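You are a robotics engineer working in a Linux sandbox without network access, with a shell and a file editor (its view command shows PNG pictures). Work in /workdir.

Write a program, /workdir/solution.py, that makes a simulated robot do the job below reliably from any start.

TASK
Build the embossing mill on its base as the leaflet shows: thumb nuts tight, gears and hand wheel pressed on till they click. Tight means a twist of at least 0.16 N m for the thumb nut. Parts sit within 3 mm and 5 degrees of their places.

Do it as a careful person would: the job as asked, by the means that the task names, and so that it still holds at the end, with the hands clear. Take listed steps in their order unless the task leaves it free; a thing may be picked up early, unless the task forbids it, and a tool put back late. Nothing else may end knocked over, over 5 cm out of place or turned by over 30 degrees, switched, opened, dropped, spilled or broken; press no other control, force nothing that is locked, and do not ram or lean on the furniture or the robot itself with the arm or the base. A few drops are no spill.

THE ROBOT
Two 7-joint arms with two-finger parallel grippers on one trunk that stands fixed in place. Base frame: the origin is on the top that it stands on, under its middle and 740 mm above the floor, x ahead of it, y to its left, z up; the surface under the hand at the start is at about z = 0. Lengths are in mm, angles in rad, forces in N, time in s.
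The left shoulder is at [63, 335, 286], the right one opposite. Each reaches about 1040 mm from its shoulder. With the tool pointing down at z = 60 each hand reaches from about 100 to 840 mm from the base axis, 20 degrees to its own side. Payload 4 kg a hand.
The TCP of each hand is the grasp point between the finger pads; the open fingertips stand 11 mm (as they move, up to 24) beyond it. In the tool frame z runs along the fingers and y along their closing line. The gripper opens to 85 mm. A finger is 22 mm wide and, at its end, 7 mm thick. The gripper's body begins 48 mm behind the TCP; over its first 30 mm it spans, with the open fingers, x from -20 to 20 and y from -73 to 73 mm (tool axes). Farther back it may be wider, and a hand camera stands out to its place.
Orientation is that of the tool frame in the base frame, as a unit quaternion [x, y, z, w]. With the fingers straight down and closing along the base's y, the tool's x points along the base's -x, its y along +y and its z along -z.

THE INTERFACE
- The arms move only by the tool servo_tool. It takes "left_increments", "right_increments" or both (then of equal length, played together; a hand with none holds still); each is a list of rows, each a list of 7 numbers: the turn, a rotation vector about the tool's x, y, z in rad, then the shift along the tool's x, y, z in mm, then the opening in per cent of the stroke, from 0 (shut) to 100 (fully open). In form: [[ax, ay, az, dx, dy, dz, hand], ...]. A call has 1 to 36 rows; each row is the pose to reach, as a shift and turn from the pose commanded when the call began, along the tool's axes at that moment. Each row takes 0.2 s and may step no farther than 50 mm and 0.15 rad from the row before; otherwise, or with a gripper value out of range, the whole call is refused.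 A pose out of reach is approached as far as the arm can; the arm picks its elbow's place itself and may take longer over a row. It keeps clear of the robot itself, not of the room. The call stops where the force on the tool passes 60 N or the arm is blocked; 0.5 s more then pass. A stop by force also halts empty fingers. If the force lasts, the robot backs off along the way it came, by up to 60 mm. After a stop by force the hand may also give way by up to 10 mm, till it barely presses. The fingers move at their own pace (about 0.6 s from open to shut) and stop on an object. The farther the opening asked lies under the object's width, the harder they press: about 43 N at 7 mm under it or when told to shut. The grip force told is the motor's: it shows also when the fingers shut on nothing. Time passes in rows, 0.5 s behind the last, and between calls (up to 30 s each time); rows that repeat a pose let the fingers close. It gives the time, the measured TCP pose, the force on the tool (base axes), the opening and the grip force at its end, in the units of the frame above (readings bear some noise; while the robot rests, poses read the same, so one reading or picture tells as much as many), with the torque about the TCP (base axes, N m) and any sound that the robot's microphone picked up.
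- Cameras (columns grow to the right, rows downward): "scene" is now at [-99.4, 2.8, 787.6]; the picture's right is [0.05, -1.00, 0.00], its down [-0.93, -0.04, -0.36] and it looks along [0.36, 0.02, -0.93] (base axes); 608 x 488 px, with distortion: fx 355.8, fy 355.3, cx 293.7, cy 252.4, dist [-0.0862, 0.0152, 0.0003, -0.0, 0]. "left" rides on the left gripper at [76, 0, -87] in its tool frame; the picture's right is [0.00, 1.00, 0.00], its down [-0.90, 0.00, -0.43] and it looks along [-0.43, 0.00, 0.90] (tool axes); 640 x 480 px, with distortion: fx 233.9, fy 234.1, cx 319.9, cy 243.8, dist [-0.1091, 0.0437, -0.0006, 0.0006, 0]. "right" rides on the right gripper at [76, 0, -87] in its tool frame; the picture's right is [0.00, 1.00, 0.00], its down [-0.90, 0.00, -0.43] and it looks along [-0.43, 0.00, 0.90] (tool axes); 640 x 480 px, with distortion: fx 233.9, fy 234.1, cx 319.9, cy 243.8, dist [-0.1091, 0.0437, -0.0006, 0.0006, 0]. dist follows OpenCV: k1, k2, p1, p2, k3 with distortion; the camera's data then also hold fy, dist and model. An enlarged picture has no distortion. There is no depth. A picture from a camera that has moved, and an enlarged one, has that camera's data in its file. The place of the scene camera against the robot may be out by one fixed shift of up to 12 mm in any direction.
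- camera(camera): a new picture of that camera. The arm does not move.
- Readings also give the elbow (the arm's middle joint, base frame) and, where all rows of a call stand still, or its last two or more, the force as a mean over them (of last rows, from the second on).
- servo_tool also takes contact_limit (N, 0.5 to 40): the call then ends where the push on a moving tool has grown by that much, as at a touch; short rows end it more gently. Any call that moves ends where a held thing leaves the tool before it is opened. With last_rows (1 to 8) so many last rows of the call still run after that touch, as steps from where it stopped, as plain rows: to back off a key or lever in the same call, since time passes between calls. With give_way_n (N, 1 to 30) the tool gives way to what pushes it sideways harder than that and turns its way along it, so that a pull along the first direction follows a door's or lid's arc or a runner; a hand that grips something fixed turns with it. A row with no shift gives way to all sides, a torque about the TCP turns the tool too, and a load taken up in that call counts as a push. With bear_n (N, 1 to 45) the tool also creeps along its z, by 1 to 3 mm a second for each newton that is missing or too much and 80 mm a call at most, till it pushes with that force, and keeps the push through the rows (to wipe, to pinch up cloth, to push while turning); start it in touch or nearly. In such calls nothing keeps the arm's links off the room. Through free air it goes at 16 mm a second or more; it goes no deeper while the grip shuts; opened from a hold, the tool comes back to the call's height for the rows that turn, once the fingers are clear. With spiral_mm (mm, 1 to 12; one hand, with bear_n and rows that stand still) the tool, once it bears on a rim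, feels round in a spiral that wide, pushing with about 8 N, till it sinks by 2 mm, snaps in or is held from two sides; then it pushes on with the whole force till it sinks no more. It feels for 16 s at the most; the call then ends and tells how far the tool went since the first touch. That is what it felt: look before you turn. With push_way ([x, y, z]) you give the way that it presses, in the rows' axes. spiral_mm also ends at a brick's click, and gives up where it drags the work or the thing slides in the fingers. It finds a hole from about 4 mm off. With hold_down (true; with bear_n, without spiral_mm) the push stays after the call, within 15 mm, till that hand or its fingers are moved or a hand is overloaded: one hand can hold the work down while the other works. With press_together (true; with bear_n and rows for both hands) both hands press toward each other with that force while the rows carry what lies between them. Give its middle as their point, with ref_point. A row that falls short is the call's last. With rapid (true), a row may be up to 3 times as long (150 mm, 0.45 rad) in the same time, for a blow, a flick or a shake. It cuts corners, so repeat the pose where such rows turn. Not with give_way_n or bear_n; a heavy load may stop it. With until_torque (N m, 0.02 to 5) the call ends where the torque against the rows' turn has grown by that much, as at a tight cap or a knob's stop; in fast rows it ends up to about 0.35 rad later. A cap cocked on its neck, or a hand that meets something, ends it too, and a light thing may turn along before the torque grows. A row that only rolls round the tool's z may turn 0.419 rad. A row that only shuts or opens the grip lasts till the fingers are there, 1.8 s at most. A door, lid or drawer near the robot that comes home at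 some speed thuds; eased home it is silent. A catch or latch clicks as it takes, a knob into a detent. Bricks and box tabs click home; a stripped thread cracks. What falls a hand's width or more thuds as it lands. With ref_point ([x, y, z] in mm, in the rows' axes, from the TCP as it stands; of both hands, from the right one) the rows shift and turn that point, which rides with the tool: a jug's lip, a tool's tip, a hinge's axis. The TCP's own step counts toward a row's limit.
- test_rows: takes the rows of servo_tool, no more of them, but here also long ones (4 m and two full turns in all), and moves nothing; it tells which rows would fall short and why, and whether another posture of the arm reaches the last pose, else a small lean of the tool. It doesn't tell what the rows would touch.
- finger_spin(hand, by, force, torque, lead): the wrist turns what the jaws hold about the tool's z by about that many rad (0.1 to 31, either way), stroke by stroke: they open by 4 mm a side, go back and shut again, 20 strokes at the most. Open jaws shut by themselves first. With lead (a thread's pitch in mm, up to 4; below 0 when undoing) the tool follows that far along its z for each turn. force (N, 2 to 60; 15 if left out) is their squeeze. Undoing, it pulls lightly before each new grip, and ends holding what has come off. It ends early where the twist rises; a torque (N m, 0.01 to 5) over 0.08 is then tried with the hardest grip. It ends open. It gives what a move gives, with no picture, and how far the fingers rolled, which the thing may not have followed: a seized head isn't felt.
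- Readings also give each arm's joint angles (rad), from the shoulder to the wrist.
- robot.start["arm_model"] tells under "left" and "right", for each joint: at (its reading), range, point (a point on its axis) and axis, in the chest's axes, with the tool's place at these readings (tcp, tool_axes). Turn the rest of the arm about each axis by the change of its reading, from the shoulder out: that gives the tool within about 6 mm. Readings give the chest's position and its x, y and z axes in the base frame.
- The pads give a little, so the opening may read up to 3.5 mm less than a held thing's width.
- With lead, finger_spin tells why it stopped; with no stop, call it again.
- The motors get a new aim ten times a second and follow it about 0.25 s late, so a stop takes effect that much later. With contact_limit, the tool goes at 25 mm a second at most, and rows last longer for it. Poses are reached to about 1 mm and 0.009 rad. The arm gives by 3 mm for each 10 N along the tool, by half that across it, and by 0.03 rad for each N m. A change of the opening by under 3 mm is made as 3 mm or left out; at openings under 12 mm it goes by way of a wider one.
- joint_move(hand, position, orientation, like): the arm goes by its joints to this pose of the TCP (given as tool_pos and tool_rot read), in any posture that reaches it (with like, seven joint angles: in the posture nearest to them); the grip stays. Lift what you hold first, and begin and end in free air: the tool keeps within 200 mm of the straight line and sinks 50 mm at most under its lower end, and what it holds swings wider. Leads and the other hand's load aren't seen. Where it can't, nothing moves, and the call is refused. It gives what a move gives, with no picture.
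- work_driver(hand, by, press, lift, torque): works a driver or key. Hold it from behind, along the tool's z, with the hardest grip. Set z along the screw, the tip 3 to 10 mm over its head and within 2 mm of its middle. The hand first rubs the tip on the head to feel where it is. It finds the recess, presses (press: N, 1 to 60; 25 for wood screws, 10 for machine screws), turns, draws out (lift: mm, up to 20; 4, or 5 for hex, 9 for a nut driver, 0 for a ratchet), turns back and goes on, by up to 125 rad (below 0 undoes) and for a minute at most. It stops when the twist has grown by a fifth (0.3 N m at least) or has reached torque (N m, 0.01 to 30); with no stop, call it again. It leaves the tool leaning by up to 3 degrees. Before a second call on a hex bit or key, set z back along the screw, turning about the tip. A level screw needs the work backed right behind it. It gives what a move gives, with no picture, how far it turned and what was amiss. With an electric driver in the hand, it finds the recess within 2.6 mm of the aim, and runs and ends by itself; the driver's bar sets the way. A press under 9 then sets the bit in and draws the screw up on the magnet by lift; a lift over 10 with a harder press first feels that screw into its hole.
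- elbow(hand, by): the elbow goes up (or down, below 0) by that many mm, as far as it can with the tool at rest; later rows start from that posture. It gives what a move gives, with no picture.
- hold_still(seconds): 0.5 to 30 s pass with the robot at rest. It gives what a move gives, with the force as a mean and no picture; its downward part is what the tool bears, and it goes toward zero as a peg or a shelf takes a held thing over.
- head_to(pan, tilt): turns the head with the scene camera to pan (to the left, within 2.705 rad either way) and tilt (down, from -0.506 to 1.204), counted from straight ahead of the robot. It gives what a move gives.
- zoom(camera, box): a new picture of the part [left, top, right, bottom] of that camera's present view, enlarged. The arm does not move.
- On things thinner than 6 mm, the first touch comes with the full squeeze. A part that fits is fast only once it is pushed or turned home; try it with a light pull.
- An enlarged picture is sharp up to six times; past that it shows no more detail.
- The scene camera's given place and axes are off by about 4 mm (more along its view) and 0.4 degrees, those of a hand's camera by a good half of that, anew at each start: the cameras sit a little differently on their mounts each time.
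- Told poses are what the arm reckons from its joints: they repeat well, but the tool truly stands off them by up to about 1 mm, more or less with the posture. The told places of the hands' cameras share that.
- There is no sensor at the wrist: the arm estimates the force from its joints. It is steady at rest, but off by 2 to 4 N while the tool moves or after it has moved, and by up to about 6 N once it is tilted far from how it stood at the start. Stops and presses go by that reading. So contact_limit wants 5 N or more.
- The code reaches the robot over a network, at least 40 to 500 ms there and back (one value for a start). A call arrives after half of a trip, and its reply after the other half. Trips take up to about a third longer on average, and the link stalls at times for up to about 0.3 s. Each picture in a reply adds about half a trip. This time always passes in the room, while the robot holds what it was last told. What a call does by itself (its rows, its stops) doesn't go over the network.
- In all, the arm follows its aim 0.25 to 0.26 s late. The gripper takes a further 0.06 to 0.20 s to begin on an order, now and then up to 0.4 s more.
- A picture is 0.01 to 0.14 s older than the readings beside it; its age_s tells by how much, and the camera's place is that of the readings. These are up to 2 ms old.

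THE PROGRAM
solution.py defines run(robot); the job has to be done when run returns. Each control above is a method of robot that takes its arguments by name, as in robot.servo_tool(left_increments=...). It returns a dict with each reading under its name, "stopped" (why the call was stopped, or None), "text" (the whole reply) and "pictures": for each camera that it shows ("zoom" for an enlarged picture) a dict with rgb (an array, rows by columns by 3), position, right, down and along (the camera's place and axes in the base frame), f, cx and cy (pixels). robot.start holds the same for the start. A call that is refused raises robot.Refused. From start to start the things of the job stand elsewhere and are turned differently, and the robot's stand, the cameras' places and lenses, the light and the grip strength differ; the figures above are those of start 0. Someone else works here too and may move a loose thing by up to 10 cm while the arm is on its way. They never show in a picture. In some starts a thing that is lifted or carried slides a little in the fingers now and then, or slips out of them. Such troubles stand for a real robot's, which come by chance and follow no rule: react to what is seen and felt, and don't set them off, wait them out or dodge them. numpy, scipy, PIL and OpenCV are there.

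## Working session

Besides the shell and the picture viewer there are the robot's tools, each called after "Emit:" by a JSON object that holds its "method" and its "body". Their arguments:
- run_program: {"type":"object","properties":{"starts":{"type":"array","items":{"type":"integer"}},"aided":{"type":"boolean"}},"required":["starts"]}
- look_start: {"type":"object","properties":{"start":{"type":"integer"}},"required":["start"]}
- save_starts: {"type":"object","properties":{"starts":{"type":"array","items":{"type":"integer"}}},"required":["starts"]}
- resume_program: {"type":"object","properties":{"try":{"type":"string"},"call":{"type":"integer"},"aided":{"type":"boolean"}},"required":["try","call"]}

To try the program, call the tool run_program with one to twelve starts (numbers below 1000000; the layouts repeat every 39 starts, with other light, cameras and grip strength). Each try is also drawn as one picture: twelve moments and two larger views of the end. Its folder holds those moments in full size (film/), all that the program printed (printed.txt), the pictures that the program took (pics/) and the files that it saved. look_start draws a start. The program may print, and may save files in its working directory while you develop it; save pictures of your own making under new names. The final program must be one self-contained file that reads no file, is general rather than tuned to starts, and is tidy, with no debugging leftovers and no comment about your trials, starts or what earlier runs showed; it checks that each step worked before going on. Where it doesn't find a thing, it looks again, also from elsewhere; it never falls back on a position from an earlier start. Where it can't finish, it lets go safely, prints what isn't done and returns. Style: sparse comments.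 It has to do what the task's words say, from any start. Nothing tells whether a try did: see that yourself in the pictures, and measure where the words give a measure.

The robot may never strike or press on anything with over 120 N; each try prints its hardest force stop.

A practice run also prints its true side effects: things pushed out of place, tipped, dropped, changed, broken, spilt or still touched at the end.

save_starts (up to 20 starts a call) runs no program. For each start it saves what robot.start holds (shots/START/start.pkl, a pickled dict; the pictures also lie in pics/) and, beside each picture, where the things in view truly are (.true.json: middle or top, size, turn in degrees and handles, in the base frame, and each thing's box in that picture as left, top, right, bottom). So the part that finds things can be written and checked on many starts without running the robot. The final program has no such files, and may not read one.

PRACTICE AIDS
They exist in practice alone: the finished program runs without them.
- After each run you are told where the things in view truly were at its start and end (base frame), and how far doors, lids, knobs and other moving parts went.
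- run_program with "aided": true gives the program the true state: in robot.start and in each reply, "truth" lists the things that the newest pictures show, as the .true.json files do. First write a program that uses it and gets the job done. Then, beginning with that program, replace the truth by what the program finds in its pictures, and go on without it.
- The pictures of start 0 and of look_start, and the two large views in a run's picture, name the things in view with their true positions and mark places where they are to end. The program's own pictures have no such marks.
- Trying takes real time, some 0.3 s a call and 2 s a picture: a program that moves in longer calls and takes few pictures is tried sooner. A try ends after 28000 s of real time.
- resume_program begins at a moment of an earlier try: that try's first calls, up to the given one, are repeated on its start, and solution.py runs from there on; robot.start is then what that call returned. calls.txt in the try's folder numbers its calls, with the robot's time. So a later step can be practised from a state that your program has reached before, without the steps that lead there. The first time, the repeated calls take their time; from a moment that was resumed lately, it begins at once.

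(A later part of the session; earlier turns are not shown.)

```bash
cd /workdir && cat src/70_motion.py src/80_plan.py
```

```text
# ---------------------------------------------------------------- moving and looking

LINK_ROOM, TRAVEL_ROOM, RELEASE_SPARE = 12.0, 15.0, 7.0


class Slipped(Trouble):
    """The held part has left the fingers."""


class Link:
    """The robot, its newest readings and the clicks heard so far."""

    def __init__(self, robot):
        self.robot, self.readings, self.clicks = robot, dict(robot.start), 0

    def __call__(self, control, **arguments):
        try:
            reply = getattr(self.robot, control)(**{k: np.asarray(v).tolist() for k, v in arguments.items()})
        except self.robot.Refused as refusal:
            raise Trouble(f'{control} was refused: {refusal}')
        self.readings.update(reply)
        self.clicks += 'click' in str(reply.get('heard'))
        return reply


class Camera:
    def __init__(self, link, name):
        picture = link.readings['pictures'][name]
        self.link, self.name, self.mount, self.correction = link, name, camera_frame(picture), np.eye(4)
        self.matrix = np.array([[picture['f'], 0, picture['cx']], [0, picture['fy'], picture['cy']], [0, 0, 1]])
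        self.dist, self.size = np.array(picture['dist']), np.array(picture['rgb'].shape[1::-1])

    def view(self, points=None, blockers=(), carrier=np.eye(4)):
        """An enlarged picture that takes in the points as far as it can, or the whole field."""
        lo, hi = np.zeros(2), self.size
        if points is not None:
            local = carry(inv(carrier @ self.mount), points)
            local[:, 2] = np.maximum(local[:, 2], 0.55 * norm(local[:, :2], axis=1))
            pixels = cv2.projectPoints(local, 0 * Z, 0 * Z, self.matrix, self.dist)[0][:, 0]
            lo, hi = np.clip([pixels.min(0), pixels.max(0)], 0, self.size)
            extent = self.size * np.clip(((hi - lo) / self.size).max(), 1 / 6, 1)
            lo = np.clip((lo + hi - extent) / 2, 0, self.size - extent)
            hi = lo + extent
        picture = self.link('zoom', camera=self.name, box=np.r_[lo, hi].astype(int))['pictures']['zoom']
        return View(picture, self.correction, blockers)


def round_about(centre, radius):
    angles = spaced(0, 2 * pi, 0.5)
    return centre + radius * np.c_[np.cos(angles), np.sin(angles), 0 * angles]


def raised(pose, level):
    return shift(0, 0, max(0.0, level - pose[2, 3])) @ pose


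def sweep_room(points, poses, obstacles, limit):
    """The least distance from the obstacles and from the bench top, for points that ride along the poses."""
    cloud = np.vstack([carry(T, points) for T in poses])
    return distances(cloud, obstacles, limit).min(), cloud[:, 2].min()


class Arm:
    def __init__(self, link, side, world):
        start = link.readings
        self.link, self.side, self.world, self.other = link, side, world, None
        self.chain = Chain(start['arm_model'][side], frame(np.array(start['chest axes']).T, start['chest position']))
        self.camera = Camera(link, side)
        self.camera.mount = inv(self.tool) @ self.camera.mount
        self.opening, self.load, self.held, self.parked, self.setbacks = 85.0, None, None, False, []

    def read(self, what):
        return np.array(self.link.readings[f'{self.side}_{what}'])

    @property
    def tool(self):
        return frame(Rotation.from_quat(self.read('tool_rot')).as_matrix(), self.read('tool_pos'))

    @property
    def q(self):
        return self.read('joint angles')

    @property
    def gap(self):
        return float(np.clip(self.read('finger_gap'), 0, 85))

    def bodies(self):
        return [self.chain.column(), *self.chain.links(self.q), (hand_shape(round(self.gap)), self.tool)]

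    def obstacles(self, but=None, whole=True):
        """What this arm has to keep off; unless whole, the other arm is taken to be out of the way."""
        return self.world.obstacles(but or self.load) + (self.other.bodies() if whole else [self.other.chain.column()])

    def look(self, points, mill=True):
        blockers = self.bodies() + self.other.bodies() + self.world.mast + self.world.furniture + self.world.built * mill
        return self.camera.view(points, blockers, self.tool)

    def viewpoint(self, target, turned, distance):
        pose = shift(target) @ turned
        return pose @ shift(-self.camera.mount[:3, 3] - distance * unit(Z - 0.25 * X))

    def play(self, poses, opening=None, settle=0, **options):
        """Runs through the poses; tells whether the last was reached. Only with options may the arm stop early."""
        self.opening, self.parked = self.opening if opening is None else min(opening, 85.0), False
        poses = list(poses) or [self.tool]
        poses += poses[-1:] * settle
        for first in range(0, len(poses), 36):
            steps = [inv(self.tool) @ T for T in poses[first:first + 36]]
            rows = [np.r_[rotvec(T), T[:3, 3], max(self.opening, 0) / 0.85] for T in steps]
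            reply = self.link('servo_tool', **{f'{self.side}_increments': rows}, **options)
            self.check_load()
            if reply['stopped']:
                break
        reached = apart(self.tool, poses[-1]) < 4 and angle(self.tool, poses[-1]) < 0.04
        if not reached and not options and (reply['stopped'] or not self.straight(poses[-1], settle=1, contact_limit=20)):
            raise Trouble(f'the {self.side} arm fell short: {reply["stopped"]}')
        return reached and not reply['stopped']

    def check_load(self):
        if self.load is not None:
            self.load.pose = self.tool @ self.held
            if self.gap < self.opening + 3.5:
                name, self.load = self.load.kind.name, None
                raise Slipped(f'the {name} left the fingers')

    def straight(self, *ends, step=45.0, **options):
        return self.play(line(self.tool, *ends, step=step), **options)

    def grip(self, opening):
        self.play([], opening, contact_limit=40)

    def let_go(self, away):
        self.load = None
        self.grip(self.gap + RELEASE_SPARE)
        self.straight(shift(away) @ self.tool, settle=1)

    def sight_load(self):
        """Finds how the part sits in the fingers, in which it may have slid or turned."""
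        kind, tool, found = self.load.kind, self.tool, []
        view = self.look(carry(self.load.pose @ shift(kind.shape.mid), 1.25 * (kind.shape.corners - kind.shape.mid)))
        pads, spins = tool @ shift(0, 0, 15), len(kind.twins) > 4
        for pivot, reach in ((0, 3), (0, 8), (0.15, 6), (-0.15, 6), (0.35, 6), (-0.35, 6)):
            for look in kind.lookalikes if spins else HALF_TURN[:1]:
                def poses(x):
                    return [pads @ nudge(x) @ turn(Y * pivot) @ inv(pads) @ self.load.pose @ look @ turn(Z * x[6])]

                sigma = [reach, 0.3, reach, 0.006, 0.02 * reach, 0.006, 0.1 if spins else 1e-4]
                pose = poses(align([view], kind.shape, poses, sigma, [r for r in (8, 6, 4.5, 3, 2, 1.5, 1, 0.6) if r <= reach]))[0]
                found.append((edge_score(view, kind.shape, pose)[0] - 0.03 * (reach > 3), pose))
            if max(f[0] for f in found) > 0.6:
                break
        score, pose = max(found, key=lambda f: f[0])
        self.load.pose, self.held = pose, inv(tool) @ pose
        return score

    def room(self, poses, gap):
        return min(sweep_room(hand_shape(round(gap)).skin[::3], poses, self.obstacles(whole=False) + [self.chain.column()], 25))

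    def press(self, way, force, opening=None, **options):
        """Pushes along the way with the force; tells how far the tool got."""
        start = self.tool
        self.play([start] * 3, opening, bear_n=force, push_way=way @ start[:3, :3], **options)
        return (self.tool - start)[:3, 3] @ way

    def tool_path(self, *postures):
        """Rows that follow the tool as the joints go evenly through the postures."""
        q = np.vstack([np.linspace(a, b, 25) for a, b in zip(postures, postures[1:])])
        T = self.chain.fk(q)[0]
        rows = np.r_[0, np.cumsum(np.maximum(apart(T[:-1], T[1:]) / 44, angle(T[:-1], T[1:]) / 0.13) + 1e-6)]
        at = np.linspace(0, rows[-1], int(rows[-1]) + 2)
        return list(self.chain.fk(np.stack([np.interp(at, rows, joint) for joint in q.T], 1))[0][1:-1])

    def options(self, first, then, obstacles):
        """Postures at the first pose from which the arm can go straight on through the others, and what each costs."""
        q = self.chain.postures(first)
        if not len(q):
            return q, np.zeros(0)
        track = self.chain.follow(q, line(first, *then, step=60))
        room = self.chain.clearance(track, obstacles).min(1)
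        free = room > LINK_ROOM
        return q[free], self.chain.awkward(track[free, -1]) + np.maximum(45 - room[free], 0) / 40

    def ways(self, goal, then, body, obstacles):
        """Ways up, over and down that keep the hand free: the direct ones, then ones with a detour."""
        chain, solid, rng, levels = self.chain, obstacles + [self.chain.column()], np.random.default_rng(0), []
        for level in (0, 150, 200, 250, 320, 420):
            start, end = raised(self.tool, level), raised(goal, level)
            if 0 < level < min(self.tool[2, 3], goal[2, 3]) or min(sweep_room(body, [start, end], solid, 20)) < TRAVEL_ROOM:
                continue
            q = chain.follow(self.q, line(self.tool, start))[0, -1]
            postures, costs = self.options(end, [goal, *then], obstacles)
            if len(postures) and not np.isnan(q).any():
                order = np.argsort(costs + 0.3 * np.abs(postures - q).max(1))[:4]
                levels.append((start, q, end, postures[order]))
                for posture in postures[order]:
                    yield start, [q, posture], end
        for (start, q, end, postures), _ in zip(itertools.cycle(levels), range(120)):
            posture = postures[rng.integers(len(postures))]
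            detour = (q + posture) / 2 + rng.normal((0, -0.2, 0, -0.3, 0, 0.2, 0), (0.5, 0.25, 0.5, 0.25, 0.6, 0.5, 0.6))
            yield start, [q, np.clip(detour, chain.lo + 0.3, chain.hi - 0.3), posture], end

    def route(self, goal, then, gap):
        """Rows to the goal that keep the hand and the links free and leave the moves after it open."""
        chain, obstacles, found = self.chain, self.obstacles(), []
        if self.room([shift(0, 0, h) @ goal for h in range(0, 120, 30)], gap) < 1:
            raise Trouble(f'the {self.side} hand has no room')
        body = np.vstack([hand_shape(round(g)).skin[::5] for g in {self.gap, gap}])
        if self.load is not None:
            body = np.vstack([body, carry(self.held, self.load.kind.shape.skin[::3])])
        least = np.clip(chain.clearance(self.q, obstacles) - 2, -0.5, LINK_ROOM)
        for start, postures, end in self.ways(goal, then, body, obstacles):
            over = line(start, *self.tool_path(*postures), end)
            if min(sweep_room(body, over + [end], obstacles + [chain.column()], 20)) < TRAVEL_ROOM:
                continue
            poses = line(self.tool, start) + over + line(end, goal)
            track = chain.follow(self.q, poses + line(goal, *then, step=60))[0]
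            if chain.clearance(track, obstacles).min() > least:
                found.append((chain.awkward(track[-1:])[0] + len(poses) / 40, poses))
                if chain.awkward(track[-1:]) < chain.awkward(postures[-1][None]) + 0.6 or len(found) > 5:
                    break
        if not found:
            raise Trouble(f'the {self.side} arm has no free way')
        return min(found, key=lambda f: f[0])[1]

    def travel(self, goal, then=(), opening=None):
        self.play(self.route(goal, then, opening or self.gap), opening, settle=2)

    def park(self):
        """Stands the arm up, above the other one's work and out of the head's view."""
        inward = -np.sign(self.chain.shoulder[1])
        for bearing, lean in itertools.product((0.0, 0.5 * inward, -0.5 * inward), (-0.1, 0.1)):
            if not self.parked:
                q = np.r_[bearing * self.chain.sign[0], lean, 0, 0.9, 0, 1.2, np.clip(self.q[6], -2.2, 2.2)]
                goal = self.chain.fk(q)[0][0]
                if len(self.options(goal, [], self.obstacles())[0]):
                    self.travel(goal)
                    self.parked = True


# ---------------------------------------------------------------- choosing a grasp

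TILTS = np.radians([0, 10, -10, 20, -20, 29, -29, 37, -37, 45, -45, 53, -53])
SLIDES, BITES = np.array([0, 3, -3, 6, -6, 9, -9, 15, -15, 22, -22, 30, -30.0]), np.array([19, 14, 10, 6, 2.5])
LOOK_HEIGHT, HOVER = 85.0, 9.0
Grasp = collections.namedtuple('Grasp', 'cost pose width centred')
Plan = collections.namedtuple('Plan', 'cost arm thing grasp pick opening seat twin release')


def grasps(kind, pose):
    """Tool poses, in the part's own frame, that take it from above as it lies; the soundest first."""
    found, back, centre = [], inv(pose), carry(pose, kind.shape.mid)
    floor = max(0.0, carry(pose, kind.shape.corners)[:, 2].min()) + kind.bare
    for pinch in kind.pinches:
        axis, points = pose[:3, :3] @ pinch.axis, carry(pose, pinch.points)
        if abs(axis[2]) > 0.35:
            continue
        middle, full = points.mean(0), None
        for tilt, y in itertools.product(TILTS, (axis, -axis)):
            z = unit(y * y[2] - Z)
            R = np.c_[np.cross(y, z), y, z] @ turn(Y * tilt)[:3, :3]
            u, _, w = ((points - middle) @ R).T
            under = np.abs(u - SLIDES[:, None]) < 10.6
            first = np.where(under, w, 1e3).min(1)
            lowest = middle[2] + SLIDES * R[2, 0] - 11 * abs(R[2, 0]) - (pinch.width / 2 + 14) * abs(R[2, 1]) - floor
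            depth = np.minimum(first[:, None] + BITES, lowest[:, None] / -R[2, 2])
            held = under[:, None] & (w < depth[..., None])
            count = held.sum(-1)
            full = full or count[0, 2]
            mean_u, mean_w = (held @ v / np.maximum(count, 1) for v in (u, w))
            lever = (middle + mean_u[..., None] * R[:, 0] + mean_w[..., None] * R[:, 2] - centre) @ np.cross(y, z)
            cost = abs(tilt) + np.abs(lever) / 12 + np.abs(mean_u - SLIDES[:, None]) / 20
            cost += np.maximum(8 - (depth - mean_w), 0) / 8 + 1.5 * np.maximum(1 - count / max(full, 1), 0)
            cost[(count < 0.3 * max(full, 1)) | (depth - mean_w < 1.8) | (np.diff(depth, prepend=np.inf) == 0)] = np.inf
            for i, j in np.argwhere(cost < min(cost.min() + 2.5 - 3 * min(abs(tilt), 0.7), 9)):
                tool = frame(R, middle + SLIDES[i] * R[:, 0] + (depth[i, j] - fingertip(pinch.width)) * R[:, 2])
                found.append(Grasp(cost[i, j], back @ tool, pinch.width, tilt == 0 and i == 0))
    return sorted(found, key=lambda g: g.cost)


class Planner:
    """Weighs ways for one arm to bring one thing to one of several places."""

    def __init__(self, arm, thing):
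        self.arm, self.thing, self.kind, self.known = arm, thing, thing.kind, {}
        self.obstacles = arm.obstacles(but=thing, whole=False)
        self.solid = self.obstacles + [arm.chain.column()]

    def remembered(self, function, pose, grain, *more):
        key = function.__name__, np.round(pose[:3] / (0.02, 0.02, 0.02, grain) + 0.013).astype(int).tobytes(), *more
            self.known[key] = function(pose, *more)

    def strain(self, pose, way):
        """The least cost of a posture that brings the tool down to the pose, the last stretch along the way."""
        before = shift(way) @ pose
        costs = self.arm.options(raised(before, 200), [before, pose], self.obstacles)[1]
        return costs.min(initial=np.inf) + 1.5 * sum(apart(T, pose) < 40 and angle(T, pose) < 0.5 for T in self.arm.setbacks)

    def room(self, poses, gap, more=()):
        room, lowest = sweep_room(hand_shape(round(gap)).skin, poses, self.solid + list(more), 8)
        return room if lowest > 0.5 else -1

    def pick(self, grasp):
        """The cost of taking the thing so, and the opening to come with."""
        tool = self.thing.pose @ grasp.pose
        cost = self.remembered(self.strain, tool, 25, (0, 0, LOOK_HEIGHT))
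        if cost == np.inf:
            return cost, None
        best = np.inf, None
        for spare in (16, 8):
            gap = min(grasp.width + spare, 85)
            room = self.room([tool], gap)
            if room > 1.5 and self.room([tool], gap, [self.thing.body]) > 1.5:
                room = min(room, self.room([shift(0, 0, h) @ tool for h in (10, 22, 36, 55, 80, 110, 150)], gap))
                if room > 1.5:
                    best = min(best, (cost + 0.2 * max(6 - room, 0) + (16 - spare) / 20, gap), key=lambda b: b[0])
                if room >= 6:
                    break
        return best

    def place(self, tool, width, axis, entry, drop):
        """The cost of leaving the thing with this pose of the tool, and how far short of it the fingers have to let go."""
        axis, gap = np.array(axis), width + RELEASE_SPARE
        strain = self.remembered(self.strain, tool, 25, tuple(np.round(axis * (entry + HOVER)))) if tool[2, 2] < 0.05 else np.inf
        if strain == np.inf or self.room([shift(axis * drop) @ tool], gap) < 1:
            return np.inf, None
        release = 0.0
        while (room := self.room([shift(axis * release) @ tool], gap)) < 1:
            release = min(drop, release + max(1.2 - room, 0.7))
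        way = [shift(axis * h) @ tool for h in np.r_[np.arange(release + 8, entry, 16), entry + HOVER]]
        if self.room(way + [shift(0, 0, h) @ way[-1] for h in (25, 60, 110)], gap) < 1:
            return np.inf, None
        return strain + 0.06 * release + 0.1 * max(3 - room, 0), release

    def placing(self, grasp, seats, twins, entry, drop):
        """The cheapest (cost, seat, twin, release) for a grasp."""
        best = np.inf, None, None, None
        for seat, twin in itertools.product(seats, twins):
            tool = seat @ twin @ grasp.pose
            cost, release = self.remembered(self.place, tool, 0.7, grasp.width, tuple(np.round(seat[:3, 2], 3)), entry, drop)
            cost += 0.3 * abs(tool[2, 1]) + 0.03 * angle(tool, self.thing.pose @ grasp.pose)
            if cost < best[0]:
                best = cost, seat, twin, release
        return best

    def plan(self, seats, twins, entry, drop, bound=np.inf, centred=False):
        best, now = None, self.arm.tool
        ups = np.array([(seat @ twin)[2, :3] for seat in seats for twin in twins])
        for grasp in grasps(self.kind, self.thing.pose):
            if grasp.cost >= bound:
                break
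            if not ((ups @ grasp.pose[:3, 2] < 0.05) & (np.abs(ups @ grasp.pose[:3, 1]) < 0.75)).any():
                continue
            tool = self.thing.pose @ grasp.pose
            cost = grasp.cost + 0.1 * angle(now, tool) * (not self.arm.parked)
            if cost >= bound or (centred and not grasp.centred) or self.remembered(self.strain, tool, 25, (0, 0, LOOK_HEIGHT)) == np.inf:
                continue
            there, *where = self.placing(grasp, seats, twins, entry, drop)
            if cost + there < bound:
                here, opening = self.pick(grasp)
                if cost + there + here < bound:
                    best = Plan(cost + there + here, self.arm, self.thing, grasp, tool, opening, *where)
                    bound = min(best.cost, grasp.cost + 1.0)
        return best
```

```bash
cd /workdir && cat src/85_fit.py src/90_job.py
```

```text
# ---------------------------------------------------------------- seating a part

class Fitting:
    """Slides the held part onto its seat; heights count from there, along the way it comes in."""

    def __init__(self, plan, seat):
        self.plan, self.seat, self.arm, self.thing, self.kind = plan, seat, plan.arm, plan.thing, plan.thing.kind
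        self.world, self.place = plan.arm.world, plan.arm.world.mill @ seat

    @property
    def axis(self):
        return self.place[:3, 2]

    @property
    def height(self):
        return (inv(self.place) @ self.arm.tool @ self.arm.held @ inv(self.plan.twin))[2, 3]

    def tool_at(self, height):
        return self.place @ shift(0, 0, height) @ self.plan.twin @ inv(self.arm.held)

    def sight_seat(self):
        """The seat as this hand sees it from here, which takes out the arm's own small errors."""
        view = self.arm.look(carry(self.world.mill, BASE.shape.corners), mill=False)
        others = self.world.built[1:] + [self.thing.body]
        mill = fit_pose([view], BASE.shape, self.world.mill, [1, 1, 0.7, 0.002, 0.002, 0.004], [2.5, 2, 1.5, 1, 0.6], others=others)
        self.place = mill @ self.seat

    def advance(self, target, slack, step, force):
        """Goes down to the target, feeling round for the way where the part stands on an edge above the slack."""
        for feel in (True, True, False):
            if self.height > target + 1:
                free = self.height > self.kind.entry + 1
                goal = self.tool_at(target) if free else shift(self.axis * (target - self.height)) @ self.arm.tool
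                self.arm.straight(*[self.tool_at(self.kind.entry + 0.5)] * bool(free), goal, step=step, contact_limit=force)
            if self.height < slack:
                return True
            if feel:
                self.arm.press(-self.axis, 9, spiral_mm=3)
        return False

    def enter(self):
        end, slack = self.plan.release + 0.4, max(self.plan.release, self.kind.drop) + 2.5
        first = max(end, self.kind.entry - 20)
        return self.advance(first, max(first + 2.5, slack), 4, 8) and self.advance(end, slack, 45, 15)

    def withdraw(self):
        return self.axis * (self.kind.entry + HOVER - self.height)

    def leave(self):
        self.arm.let_go(self.withdraw())

    def offset(self):
        """How far from its seat the part is seen to be."""
        shape, thing, found = self.kind.shape, self.thing, []
        view = self.arm.look(carry(thing.pose @ shift(shape.mid), 1.4 * (shape.corners - shape.mid)), mill=False)
        others, seated = [body for body in self.world.built if body[1] is not thing.pose], self.place @ self.plan.twin
        for height in (0, 4, 9, 15):
            pose = fit_pose([view], shape, shift(self.axis * height) @ seated, [1, 1, 2, 0.02, 0.02, 0.01], [2.5, 2, 1.5, 1, 0.6], self.place, others)
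            found.append((edge_score(view, shape, pose, others)[0] - 0.04 * (height > 0), pose))
        score, pose = max(found, key=lambda f: f[0])
        return score, inv(self.place) @ pose @ inv(self.plan.twin)

    def run(self):
        arm, kind = self.arm, self.kind
        arm.travel(self.tool_at(kind.entry + HOVER), [self.tool_at(self.plan.release)])
        for _ in range(3):
            arm.sight_load()
            self.sight_seat()
            arm.straight(self.tool_at(kind.entry + 4), settle=1)
            if self.enter():
                break
            arm.straight(shift(self.withdraw()) @ arm.tool, settle=2)
        else:
            raise Trouble(f'the {kind.name} does not go onto its seat')
        self.thing.seat = self.seat
        self.leave()
        self.thing.pose = self.world.mill @ self.seat @ self.plan.twin
        self.offset()


class Screwing(Fitting):
    def enter(self):
        return self.advance(THREAD - 3, THREAD + 3, 3, 6)

    def leave(self):
        arm = self.arm
        arm.press(-self.axis, 5)
        arm.load = None
        for _ in range(8):
            reply = arm.link('finger_spin', hand=arm.side, by=4 * pi, lead=PITCH, torque=TWIST)
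            arm.opening = arm.gap
            if reply['stopped']:
                break
        arm.straight(shift(self.withdraw()) @ arm.tool, settle=1)


class Clicking(Fitting):
    def enter(self):
        link = self.arm.link
        clicks = link.clicks
        if not self.advance(0, min(self.kind.entry, 12) - 3, 4, 8):
            return False
        for force in (20, 32, 45):
            if link.clicks == clicks:
                self.arm.press(-self.axis, force)
        self.arm.press(-self.axis, 4)
        return True


FITTINGS = {NUT: Screwing, YELLOW_GEAR: Clicking, BLUE_GEAR: Clicking, WHEEL: Clicking}


# ---------------------------------------------------------------- the job

class Job:
    def __init__(self, robot):
        self.link = Link(robot)
        self.world = World(robot.start['head pan, tilt'][0])
        self.head = Camera(self.link, 'scene')
        self.arms = left, right = [Arm(self.link, side, self.world) for side in ('left', 'right')]
        left.other, right.other = right, left
        self.fresh = []

    def overview(self, points=None, furnished=True):
        blockers = self.world.mast + [body for arm in self.arms for body in arm.bodies()]
        return self.head.view(points, blockers + (self.world.furniture + self.world.built) * furnished)

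    def use(self, arm):
        arm.other.park()
        return arm

    def circle(self, arm):
        """Pictures of the bare base from all round."""
        mill = self.world.mill
        bearing = np.arctan2(*(mill[:3, 3] - arm.chain.shoulder)[1::-1]) + pi
        way = 1 if (arm.q[6] * arm.chain.sign[6] > 0) else -1
        for yaw, tilt, distance in ((-2.3, 0, 330), (-0.8, 0.3, 270), (0.8, -0.2, 290), (2.3, 0.15, 260)):
            try:
                arm.travel(arm.viewpoint(carry(mill, 40 * Z), upright(bearing + way * yaw, tilt), distance))
            except Trouble:
                continue
            yield arm.look(carry(mill, BASE.shape.corners * 1.1), mill=False)

    def calibrate(self, arm):
        """Fits the hand camera's true seat, and the base, to that hand's pictures."""
        world, views = self.world, list(self.circle(arm))
        if len(views) < 2:
            raise Trouble(f'the {arm.side} hand cannot look at the base')
        start = shift(*world.mill[:2, 3], 0) @ turn(Z * rotvec(world.mill)[2])

        def poses(x):
            return [v.told @ inv(nudge(x[6:])) @ inv(v.told) @ start @ nudge(x[:6]) for v in views]

        x = align(views, BASE.shape, poses, [12, 12, 0.4, 0.002, 0.002, 0.03, 3, 3, 3, 0.006, 0.006, 0.006], [14, 10, 7, 5, 3, 2, 1.5, 1, 0.6])
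        if np.mean([edge_score(v, BASE.shape, T)[0] for v, T in zip(views, poses(x))]) < 0.4:
            raise Trouble('the base does not fit its pictures')
        arm.camera.correction, world.mill = nudge(x[6:]), start @ nudge(x[:6])
        for view in views:
            view.pose = view.told @ arm.camera.correction
        return views

    def prepare(self):
        world = self.world
        whole = self.overview(furnished=False)
        world.mill = world.find_base(whole)
        close = self.overview(carry(world.mill, BASE.shape.corners * 1.3), False)
        world.mill = seen = fit_pose([close], BASE.shape, world.mill, [4, 4, 4, 0.005, 0.005, 0.02], [4, 3, 2, 1.5])
        world.face_triangle([close])
        world.find_room(whole)
        for arm in reversed(self.arms):
            world.face_triangle(self.calibrate(self.use(arm)))
        self.arms[0].park()
        seen = min((seen @ T for T in HALF_TURN), key=lambda T: norm(rotvec(inv(T) @ world.mill)))
        self.head.correction = inv(close.told) @ world.mill @ inv(seen) @ close.told
        world.find_room(self.overview(furnished=False))
        self.survey()
        rollers = [t.pose for t in world.things if t.kind in (PLAIN_ROLLER, PATTERNED_ROLLER)]
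        if len(rollers) == 2 and norm(rollers[0][:3, 3] - rollers[1][:3, 3]) < 90:
            middle = (rollers[0][:2, 3] + rollers[1][:2, 3]) / 2
            world.furniture.append((CRADLE, frame(rollers[0][:3, :3], (*middle, 0))))

    def survey(self, fallen=()):
        world = self.world
        (front, right), (back, left) = world.bench
        patches = [carry(world.mill, (x, y, 0)) for x in spaced(front, back, 400) for y in spaced(right, left, 400)]
        views = [self.overview(round_about(p, 270)) for p in patches]
        world.update(views, world.mill[:3, 3], 1000, fallen)
        return views

    def inspect(self, arm, place, radius=120.0, fallen=()):
        view = arm.look(round_about(place, radius))
        self.fresh = self.world.update([view], place, radius, fallen)
        return view

    def confirm(self, arm, thing):
        """Looks for a thing from where the hand is: at its place, then round about, then lying otherwise."""
        for radius, fallen in ((120, ()), (230, [thing.kind])):
            self.inspect(arm, thing.middle, radius, fallen)
            if any(t.kind is thing.kind for t in self.fresh):
                break
        self.world.forget(thing)

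    def revisit(self, thing):
        arm = self.peer(thing.middle)
        self.world.forget(thing)
        if arm:
            self.confirm(arm, thing)

    def cheapest(self, things, *target, **options):
        best = None
        for arm, thing in itertools.product(sorted(self.arms, key=lambda a: a.parked), sorted(things, key=lambda t: t not in self.fresh)):
            extra = 0.6 * arm.parked + 0.5 * (thing not in self.fresh) + 2 * max(1.3 - thing.score, 0)
            plan = Planner(arm, thing).plan(*target, bound=best.cost - extra if best else np.inf, **options)
            best = plan._replace(cost=plan.cost + extra) if plan else best
        return best

    def clearings(self, thing):
        """Two open places on the bench, handy for the arms, as frames turned all round."""
        spots = np.array([(x, y, 10) for x in range(150, 560, 25) for y in range(-500, 501, 25)], float)
        spots = spots[self.world.over_bench(spots, 90)]
        room = distances(spots, self.world.obstacles(thing), 200) - thing.kind.shape.radius
        shoulders = np.array([norm(spots[:, :2] - arm.chain.shoulder[:2], axis=1) for arm in self.arms])
        cost = np.maximum(70 - room, 0) / 10 + np.maximum(280 - shoulders.min(0), 0) / 20 + norm(spots - thing.middle, axis=1) / 300
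        first = spots[cost.argmin()]
        second = spots[np.argmin(cost + 100 * (norm(spots - first, axis=1) < 150))]
        return [shift(*spot[:2], 0) @ T for spot in (first, second) for T in rolls(Z, 8)]

    def choose(self, kind, seats):
        """A plan that brings a part of this kind to one of the seats or, failing that, to a better place on the bench."""
        things = self.world.known(kind)
        plan = self.cheapest(things, [self.world.mill @ s for s in seats], kind.twins, kind.entry, kind.drop, centred=kind is NUT)
        if plan:
            return plan, min(seats, key=lambda s: norm(self.world.mill @ s - plan.seat))
        for thing in things:
            now = kind.rest_of(thing.pose)
            for rest in sorted({0, min(now, 1), now}):
                plan = self.cheapest([thing], self.clearings(thing), [kind.rests[rest] @ T for T in kind.twins], 20, 0)
                if plan:
                    return plan, None
        return None, None

    def search(self, kind):
        """Looks for a missing part from the head, then with the hands: first where the head cannot see, then everywhere."""
        world = self.world
        for arm in self.arms:
            arm.park()
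        spots = world.spots(35, 30)
        spots = spots[distances(spots, world.furniture + world.mast + [a.chain.column() for a in self.arms] + world.built[:1], 20) > 15]
        shown = np.any([view.shows(spots) for view in self.survey([kind])], 0)
        near = norm(spots[:, None] - spots, axis=2)
        for unseen in ((near[~shown] < 45).any(0), np.ones(len(spots), bool)):
            while unseen.any() and not world.known(kind):
                worth = (near[:, unseen] < 130).sum(1) * unseen * np.exp(-(norm(spots - world.mill[:3, 3], axis=1) / 400) ** 2)
                best = worth.argmax()
                arm = self.peer(spots[best])
                if arm:
                    unseen &= ~(self.inspect(arm, spots[best], 230, [kind]).shows(spots) & (near[best] < 170))
                unseen &= near[best] > 60
        if not world.known(kind):
            raise Trouble(f'no {kind.name} is to be found')

    def peer(self, place):
        """Brings a hand's camera to where it sees the place; returns that arm, if there is one."""
        blockers = self.world.mast + self.world.furniture + self.world.built + [arm.chain.column() for arm in self.arms]
        around, found = round_about(place, 35), []
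        for arm, tilt, yaw in itertools.product(self.arms, (0, -0.3, -0.6), spaced(-pi, pi, 0.7)):
            pose = arm.viewpoint(place, upright(yaw, tilt), 320)
            costs = arm.options(pose, [], arm.obstacles(whole=False))[1]
            eye = carry(pose, arm.camera.mount[:3, 3])
            hidden = np.any([shape.hides(carry(inv(T), around), carry(inv(T), eye), 0) for shape, T in blockers], 0).mean()
            if len(costs) and hidden < 0.7 and arm.room([shift(0, 0, h) @ pose for h in range(0, 120, 30)], 85) > 20:
                found.append((costs.min() + 4 * hidden - tilt + 0.6 * arm.parked + 0.15 * angle(arm.tool, pose), arm, pose))
        for _, arm, pose in sorted(found, key=lambda f: f[0])[:5]:
            try:
                self.use(arm).travel(pose, opening=85)
                return arm
            except Trouble:
                continue

    def approach(self, kind, seats):
        """Brings a hand over a part and looks at it from close by; returns the plan for it, and its seat."""
        self.fresh = []
        for _ in range(14):
            if not self.world.known(kind):
                self.search(kind)
            plan, seat = self.choose(kind, seats)
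            if plan is None:
                doubtful = [t for t in self.world.known(kind) if t not in self.fresh]
                if not doubtful:
                    raise Trouble(f'no hand can take the {kind.name}')
                self.revisit(doubtful[0])
                continue
            arm, above = plan.arm, shift(0, 0, LOOK_HEIGHT) @ plan.pick
            if plan.thing in self.fresh and apart(arm.tool, above) < 50 and angle(arm.tool, above) < 0.4:
                return plan, seat
            try:
                self.use(arm).travel(above, [plan.pick], plan.opening)
            except Trouble as trouble:
                print(f'{trouble}; trying another way')
                arm.setbacks.append(plan.pick)
                continue
            self.confirm(arm, plan.thing)
        raise Trouble(f'the {kind.name} cannot be approached')

    def take(self, plan):
        arm, thing, pick = plan.arm, plan.thing, plan.pick
        above = shift(0, 0, LOOK_HEIGHT) @ pick
        over = thing.kind.height(thing.pose) + 8 - carry(pick, hand_shape(round(plan.opening)).corners)[:, 2].min()
        aside = apart(arm.tool, above) > 4 or angle(arm.tool, above) > 0.05
        arm.straight(*[above] * bool(aside), shift(0, 0, over) @ pick, opening=plan.opening)
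        if not arm.straight(pick, contact_limit=9):
            raise Trouble(f'something is in the way of the fingers at the {thing.kind.name}')
        arm.grip(max(plan.grasp.width - 9, 0))
        if abs(arm.gap - plan.grasp.width + 1) > 3.5:
            raise Trouble(f'the fingers did not close on the {thing.kind.name}')
        arm.load, arm.held = thing, inv(plan.grasp.pose)

    def set_down(self, plan):
        arm, place = plan.arm, plan.seat @ plan.twin
        arm.travel(shift(0, 0, 30) @ place @ inv(arm.held), [place @ inv(arm.held)])
        arm.sight_load()
        arm.straight(shift(0, 0, 6) @ place @ inv(arm.held))
        arm.straight(shift(0, 0, -0.5) @ place @ inv(arm.held), step=2, contact_limit=6)
        arm.let_go(70 * Z)

    def unload(self, arm):
        """Puts what the hand holds back on the bench."""
        thing = arm.load
        if thing.middle[2] < 45:
            return arm.let_go(70 * Z)
        arm.straight(raised(arm.tool, arm.tool[2, 3] + 20), contact_limit=15)
        grasp, planner = Grasp(0, inv(arm.held), arm.gap, False), Planner(arm, thing)
        for rest in sorted(thing.kind.rests, key=lambda rest: -rest[2, :3] @ thing.pose[2, :3]):
            cost, *where = planner.placing(grasp, self.clearings(thing), [rest], 20, 0)
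            if cost < np.inf:
                return self.set_down(Plan(cost, arm, thing, grasp, None, None, *where))
        raise Trouble(f'there is no place to put the {thing.kind.name} down')

    def recover(self, plan):
        """Frees the hand after a mishap and looks where the part now is."""
        arm, thing = plan.arm, plan.thing
        try:
            if arm.load:
                self.unload(arm)
            elif arm.tool[2, 3] < 70:
                arm.straight(shift(0, 0, 70) @ arm.tool, opening=max(arm.opening, plan.opening), contact_limit=20)
        except Slipped:
            pass
        thing.pose = shift(0, 0, 15 - thing.middle[2]) @ thing.pose
        self.revisit(thing)

    def fit(self, kind, seats):
        """Brings one part of the kind onto one of the seats."""
        for arm in self.arms:
            arm.setbacks = []
        for _ in range(12):
            plan, seat = self.approach(kind, seats)
            try:
                self.take(plan)
                if seat is None:
                    self.set_down(plan)
                    continue
                return FITTINGS.get(kind, Fitting)(plan, seat).run()
            except Trouble as trouble:
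                print(f'{trouble}; trying again')
                if not isinstance(trouble, Slipped):
                    plan.arm.setbacks.append(plan.seat @ plan.twin @ plan.grasp.pose if plan.arm.load else plan.pick)
                if plan.thing.seat is not None:
                    raise
                self.recover(plan)
        raise Trouble(f'the {kind.name} could not be fitted')

    def open_seats(self, seats):
        return [s for s in seats if not any(t.seat is s for t in self.world.things)]

    def build(self):
        self.prepare()
        for kind, seats in STEPS:
            for _ in seats:
                self.fit(kind, self.open_seats(seats))

    def clear_hands(self):
        for arm in self.arms:
            try:
                if arm.load:
                    self.unload(arm)
                arm.park()
            except Trouble as trouble:
                print(trouble)


def run(robot):
    job = Job(robot)
    try:
        job.build()
        print('The mill is built.')
    except Trouble as trouble:
        missing = [f'{len(job.open_seats(seats))} x {kind.name}' for kind, seats in STEPS if job.open_seats(seats)]
        print(f'Stopped: {trouble}. Not fitted: {", ".join(missing) or "none"}.')
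    job.clear_hands()
```

```bash
cd /workdir && cat dev/t9.py dev/load.py dev/dry.py dev/l dev/zs.py dev/dry_patch.py; ls runs; ls runs/022_start12 | head -50; nproc
```

```text
exec(open('/workdir/dev/load.py').read())
from scipy.optimize import least_squares
import re
for d in sys.argv[1:]:
  s=int(d.split('start')[1]); d='runs/'+d
  st=pickle.load(open(f'/workdir/shots/{s}/start.pkl','rb')); _ROBOT[0].start=st; job=Job(_ROBOT[0]); world=job.world
  whole=zview(job,d,1,'scene',False); world.mill=world.find_base(whole)
  close=zview(job,d,2,'scene',False)
  world.mill = fit_pose([close], BASE.shape, world.mill, [4, 4, 4, 0.005, 0.005, 0.02], [4, 3, 2, 1.5]); print(d,pv(world.mill))
  world.face_triangle([close]); world.find_room(whole)
  Ls=open(d+'/log.txt').read()
  for side in ('right','left'):
    ns=[int(n) for n in re.findall(r'\[(\d+) [^\]]*\] zoom '+side,Ls)][:4]
    if len(ns)<4: continue
    views=[zview(job,d,n,side,False) for n in ns]
    start = shift(*world.mill[:2, 3], 0) @ turn(Z * rotvec(world.mill)[2])
    seen=[fit_pose([v],BASE.shape,start,[10,10,4,0.008,0.008,0.02],[16,12,9,7,5,4,3,2,1.5,1,0.6]) for v in views]
    sc=[edge_score(v,BASE.shape,S)[0] for v,S in zip(views,seen)]
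    print(side,np.round(sc,2)); 
    for S in seen: print('    ',pv(S))
    def poses(x): return [v.told @ inv(nudge(x[6:])) @ inv(v.told) @ start @ nudge(x[:6]) for v in views]
    sigma=np.array([12, 12, 0.4, 0.001, 0.001, 0.03, 3, 3, 4, 0.006, 0.006, 0.006])
    def misses(u):
        out=[u]
        for v,T,S in zip(views,poses(u*sigma),seen):
            D=inv(v.told)@S@inv(T)@v.told; c=carry(inv(v.told)@S,40*Z)
            out+=[(carry(D,c)-c)/(0.6,0.6,0.8),rotvec(D)/0.002]
        return np.concatenate(out)
    r=least_squares(misses,np.zeros(12)); x=r.x*sigma
    print('  mill',pv(start@nudge(x[:6])),'corr',pv(nudge(x[6:])),'res',np.abs(r.fun[12:]).max().round(1),r.fun[12:].std().round(2))
import sys,pickle,glob,time,json
for f in sorted(glob.glob('/workdir/src/*.py')): exec(compile(open(f).read(),f,'exec'))
sys.path.insert(0,'/workdir/dev'); from mont import mont
np.set_printoptions(precision=2,suppress=True,linewidth=160)
def L(n,d='runs/007_start5'): return pickle.load(open(f'/workdir/{d}/{n}.pkl','rb'))
def draw(v,items,k=1.0,others=()):
    im=cv2.resize(v.image[:,:,::-1].astype(np.uint8),None,fx=k,fy=k,interpolation=cv2.INTER_CUBIC)
    for shape,T in items:
        e=shape.outline(carry(inv(T),v.eye)); W=carry(T,e[:,:3]); W=W[v.shows(W,others)]
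        for u in v.project(W): cv2.circle(im,tuple((((u+.5)*k-.5)*8).astype(int)),6,(0,0,255) ,-1,cv2.LINE_AA,3)
    return im
def fakezoom(p,box=None):
    H,W=p['rgb'].shape[:2]; box=np.array(box if box is not None else (0,0,W,H),float)
    K=np.array([[p['f'],0,p['cx']],[0,p['fy'],p['cy']],[0,0,1]]); k=W/(box[2]-box[0])
    K2=np.array([[p['f']*k,0,(p['cx']-box[0])*k],[0,p['f']*k,(p['cy']-box[1])*k],[0,0,1]])
    m=cv2.initUndistortRectifyMap(K,np.array(p['dist']),None,K2,(W,int((box[3]-box[1])*k)),cv2.CV_32FC1)
    q={n:p[n] for n in('position','right','down','along')}; q.update(f=K2[0,0],cx=K2[0,2],cy=K2[1,2],rgb=cv2.remap(p['rgb'],*m,cv2.INTER_CUBIC))
    return q
PAL=dict(plate=(200,255,255),bench=(200,150,100),white=(255,255,255),grey=(150,150,150),steel=(120,120,120),black=(0,0,0),green=(0,200,0),red=(0,0,255),brass=(0,120,160),yellow=(0,255,255),blue=(255,0,0),pink=(255,0,255))
def classes(c):
    n=list(c.fits)[:-1]; i=np.argmax([c.fits[k] for k in n],0); return np.array([PAL[k] for k in n],np.uint8)[i]

_OFFLINE=1
exec(open('/workdir/dev/harness.py').read())
class _R:
    start={}
    class Refused(Exception): pass
_ROBOT[0]=_R()
def rundir(s): return s if '/' in str(s) else sorted(glob.glob(f'/workdir/runs/*_start{s}'))[-1]
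def zpic(d,n):
    p=pickle.load(open(f'{rundir(d)}/z{n}.pkl','rb')); p['rgb']=cv2.imdecode(p['rgb'],1); return p
def zview(job,d,n,cam,mill=True):
    p=zpic(d,n); job.link.readings.update(p['readings']); w=job.world
    c=job.head if cam=='scene' else [a for a in job.arms if a.side==cam][0].camera
    return View(p,c.correction,w.mast+[b for a in job.arms for b in a.bodies()]+(w.furniture+w.built)*mill)
# kinematic dry run of the whole job on a layout
exec(open('/workdir/dev/feas.py').read().split("if __name__")[0])
import io, random
VERB='-v' in sys.argv
if not VERB: _LOG=io.StringIO()
_pp=print
def print(*a,**k):
    if 'trying' in str(a[0]) and 'file' not in k: NOTES.append(str(a[0]).split(';')[0][4:])
    else: _pp(*a,**k)
NOTES=[]
class Fake:
    class Refused(Exception): pass
    def __init__(s,job): s.job=job; s.rows=0; s.notes=[]; s.width=None
    def out(s,arm,q,gap=None,stopped=None):
        T=arm.chain.fk(q)[0][0]; r={f'{arm.side}_joint angles':q.tolist(),f'{arm.side}_tool_pos':T[:3,3].round(2).tolist(),f'{arm.side}_tool_rot':Rotation.from_matrix(T[:3,:3]).as_quat().tolist(),'stopped':stopped,'text':'','time_s':s.rows*0.2}
        if gap is not None: r[f'{arm.side}_finger_gap']=round(gap,1)
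        return r
    def servo_tool(s,left_increments=None,right_increments=None,**o):
        arm=s.job.arms[left_increments is None]; rows=np.array(left_increments or right_increments); q=arm.q[None]; T0=arm.tool; stopped=None; track=[]
        for r in rows:
            G=T0@frame(Rotation.from_rotvec(r[:3]).as_matrix(),r[3:6]); A=arm.chain.fk(q)[0][0]
            for t in (0.5,1):
                q,miss=arm.chain.reach(q,between(A,G,t))
            if (q>arm.chain.hi).any() or (q<arm.chain.lo).any() or miss[0]>3: stopped='limit'; q=np.clip(q,arm.chain.lo,arm.chain.hi); s.notes.append('LIMIT'); break
            track.append(q[0]); s.rows+=1
        s.rows+=3
        if track:
            c=arm.chain.clearance(np.array(track),arm.obstacles()).min()
            if c<3: s.notes.append(f'link{c:.0f}')
        gap=rows[-1,6]*0.85
        if s.width and gap<s.width-3 and (arm.load is not None or len(rows)==1): gap=s.width
        return s.out(arm,q[0],gap,stopped)
    def joint_move(s,hand,position,orientation,like):
        arm=s.job.arms[hand=='right']; s.notes.append('JM'); return s.out(arm,np.array(like))
    def finger_spin(s,hand,**k):
        arm=s.job.arms[hand=='right']; return s.out(arm,arm.q,38,'twist')
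    def elbow(s,hand,by):
        arm=s.job.arms[hand=='right']; q=arm.q[None]; T=arm.tool; s.rows+=8; s.notes.append('e')
        for _ in range(60):
            _,P,A=arm.chain.fk(q); J=np.c_[np.cross(A[0],T[:3,3]-P[0])/300,A[0]].T; n=np.linalg.svd(J)[2][-1]*0.04
            c=[arm.chain.reach(q+k*n,T)[0] for k in (1,-1)]; z=[arm.chain.fk(x)[1][0,3,2] for x in c]; k=int(np.argmax(z))
            if z[k]<P[0,3,2]+0.05 or not arm.chain.within(c[k])[0]: break
            q=c[k]
        return s.out(arm,q[0])
Arm.look=lambda *a,**k:None
LOST=[]
_fg=World.forget
def _fg2(w,t):
    if t in w.things: LOST.append(t)
    _fg(w,t)
World.forget=_fg2
def _insp(self,arm,place,radius=120,fallen=()):
    w=self.world; old=[t for t in w.loose+LOST if norm((t.middle-place)[:2])<radius]; self.fresh=[copy.copy(t) for t in old]
    LOST[:]=[t for t in LOST if t not in old]; w.things=[t for t in w.things if t not in old]+self.fresh
    for t in self.fresh: t.score=1.5; t.pose=shift(0,0,(t.kind.rests[t.kind.rest_of(t.pose)]@np.r_[t.kind.shape.mid,1])[2]-t.middle[2])@t.pose
    return self.fresh
def _srch(self,kind):
    for a in self.arms: a.park()
    self.world.things+=LOST; LOST.clear(); NOTES.append('search')
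Job.search=_srch
Job.inspect=_insp; Arm.sight_load=lambda s:0.8; Fitting.sight_seat=lambda s:None; Fitting.offset=lambda s:(0.8,np.eye(4))
exec(open('/workdir/dev/dry_patch.py').read())
_ch=Job.choose
def _ch2(self,*a):
    r=_ch(self,*a); self.link.robot.width=r[0] and r[0].grasp.width; self.lastplan=r; return r
Job.choose=_ch2
def dry(s,prep=None):
    LOST.clear(); job=fake(s); w=job.world; f=job.link.robot=Fake(job); out=[]; T0=time.time()
    for t in w.things: t.score=1.3
    for a in job.arms: a.parked=False
    try:
        for arm in reversed(job.arms): job.use(arm); n=len(list(job.circle(arm))); out.append(f'c{n}')
        job.arms[0].park()
    except Trouble as e: out.append(f'**prep {e}**')
    out+=f.notes; f.notes=[]
    if prep: prep(job)
    for kind,seats in STEPS:
        for _ in seats:
            t0=time.time(); r0=f.rows; n=[0]; sd=job.set_down
            def sd2(p): n[0]+=1; Job.set_down(job,p)
            job.set_down=sd2
            try:
                job.fit(kind,job.open_seats(seats)); p=job.lastplan[0]; tilt=np.degrees(np.arccos(np.clip(-(p.seat@p.twin@p.grasp.pose)[2,2],-1,1)))
                out.append(f'{kind.name.split()[0][:4]}:{p.arm.side[0]}'+(f't{tilt:.0f}' if tilt>1 else '')+(f'r{p.release:.0f}' if p.release else '')+'+'*n[0])
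            except Trouble as e:
                w.things+=LOST; LOST.clear(); th=[t for t in w.loose if t.kind is kind][0]; out.append(f'**{kind.name}{"(made)"*hasattr(th,"made")} {th.middle[:2].round()} {e}**')
                if VERB: traceback.print_exc()
                th.seat=job.open_seats(seats)[0]; th.pose=w.mill@th.seat
                for a in job.arms: a.load=None
            f.notes+=NOTES; NOTES.clear()
            if f.notes: out[-1]+='['+','.join(f.notes)+']'; f.notes=[]
            if time.time()-t0>8: out[-1]+=f'({time.time()-t0:.0f}s)'
    print(s,f'{time.time()-T0:.0f}s {f.rows*0.2:.0f}sim',' '.join(out),flush=True)
if __name__=='__main__':
    for s in [int(a) for a in sys.argv[1:] if a[0]!='-']: dry(s)
#!/bin/bash
# usage: dev/l RUN [tail n] [width]
d=$(ls -d /workdir/runs/$1* | tail -1)
grep -v '] zoom' $d/log.txt | sed -e 's/np.float64//g; s/array//g; s/  */ /g' | sed -e "s/[a-z]* joints allow[^|]*|//; s/the force on the tool changed.*/CONTACT/; s/servo_tool/sv/; s/contact_limit/cl/" | grep -v "text: *stopped in row [0-9]* ([a-z]* hand): CONTACT" | cut -c1-${3:-210} | tail -${2:-1000}
# dev/zs.py RUN COLS n n n : montage of zoom pictures
import sys,pickle,cv2,glob
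sys.path.insert(0,'/workdir/dev')
from mont import mont
d=sorted(glob.glob('/workdir/runs/'+sys.argv[1]+'*'))[-1]; ims=[]
for n in sys.argv[3:]:
    im=cv2.imdecode(pickle.load(open(f'{d}/z{n}.pkl','rb'))['rgb'],1)[:,:,::-1].copy(); im=cv2.resize(im,(480,360),interpolation=cv2.INTER_AREA) if len(sys.argv)>7 else im; cv2.putText(im,n,(5,22),0,.7,(0,0,255),2); ims.append(im)
cv2.imwrite('/workdir/view/a.jpg',mont(ims,int(sys.argv[2])),[1,90])

002_start1
004_start5
005_start5
006_start5
007_start5
008_start5
009_start0
009_start12
009_start30
010_start12
011_start12
012_start17
013_start17
014_start17
015_start17
016_start17
017_start17
018_start17
019_start17
020_start17
021_start17
022_start12
022_start17
022_start30
calls.txt
film
film.png
log.txt
pics
printed.txt
solution.py
z1.pkl
z11.pkl
z2.pkl
z5.pkl
z7.pkl
z9.pkl
2
```

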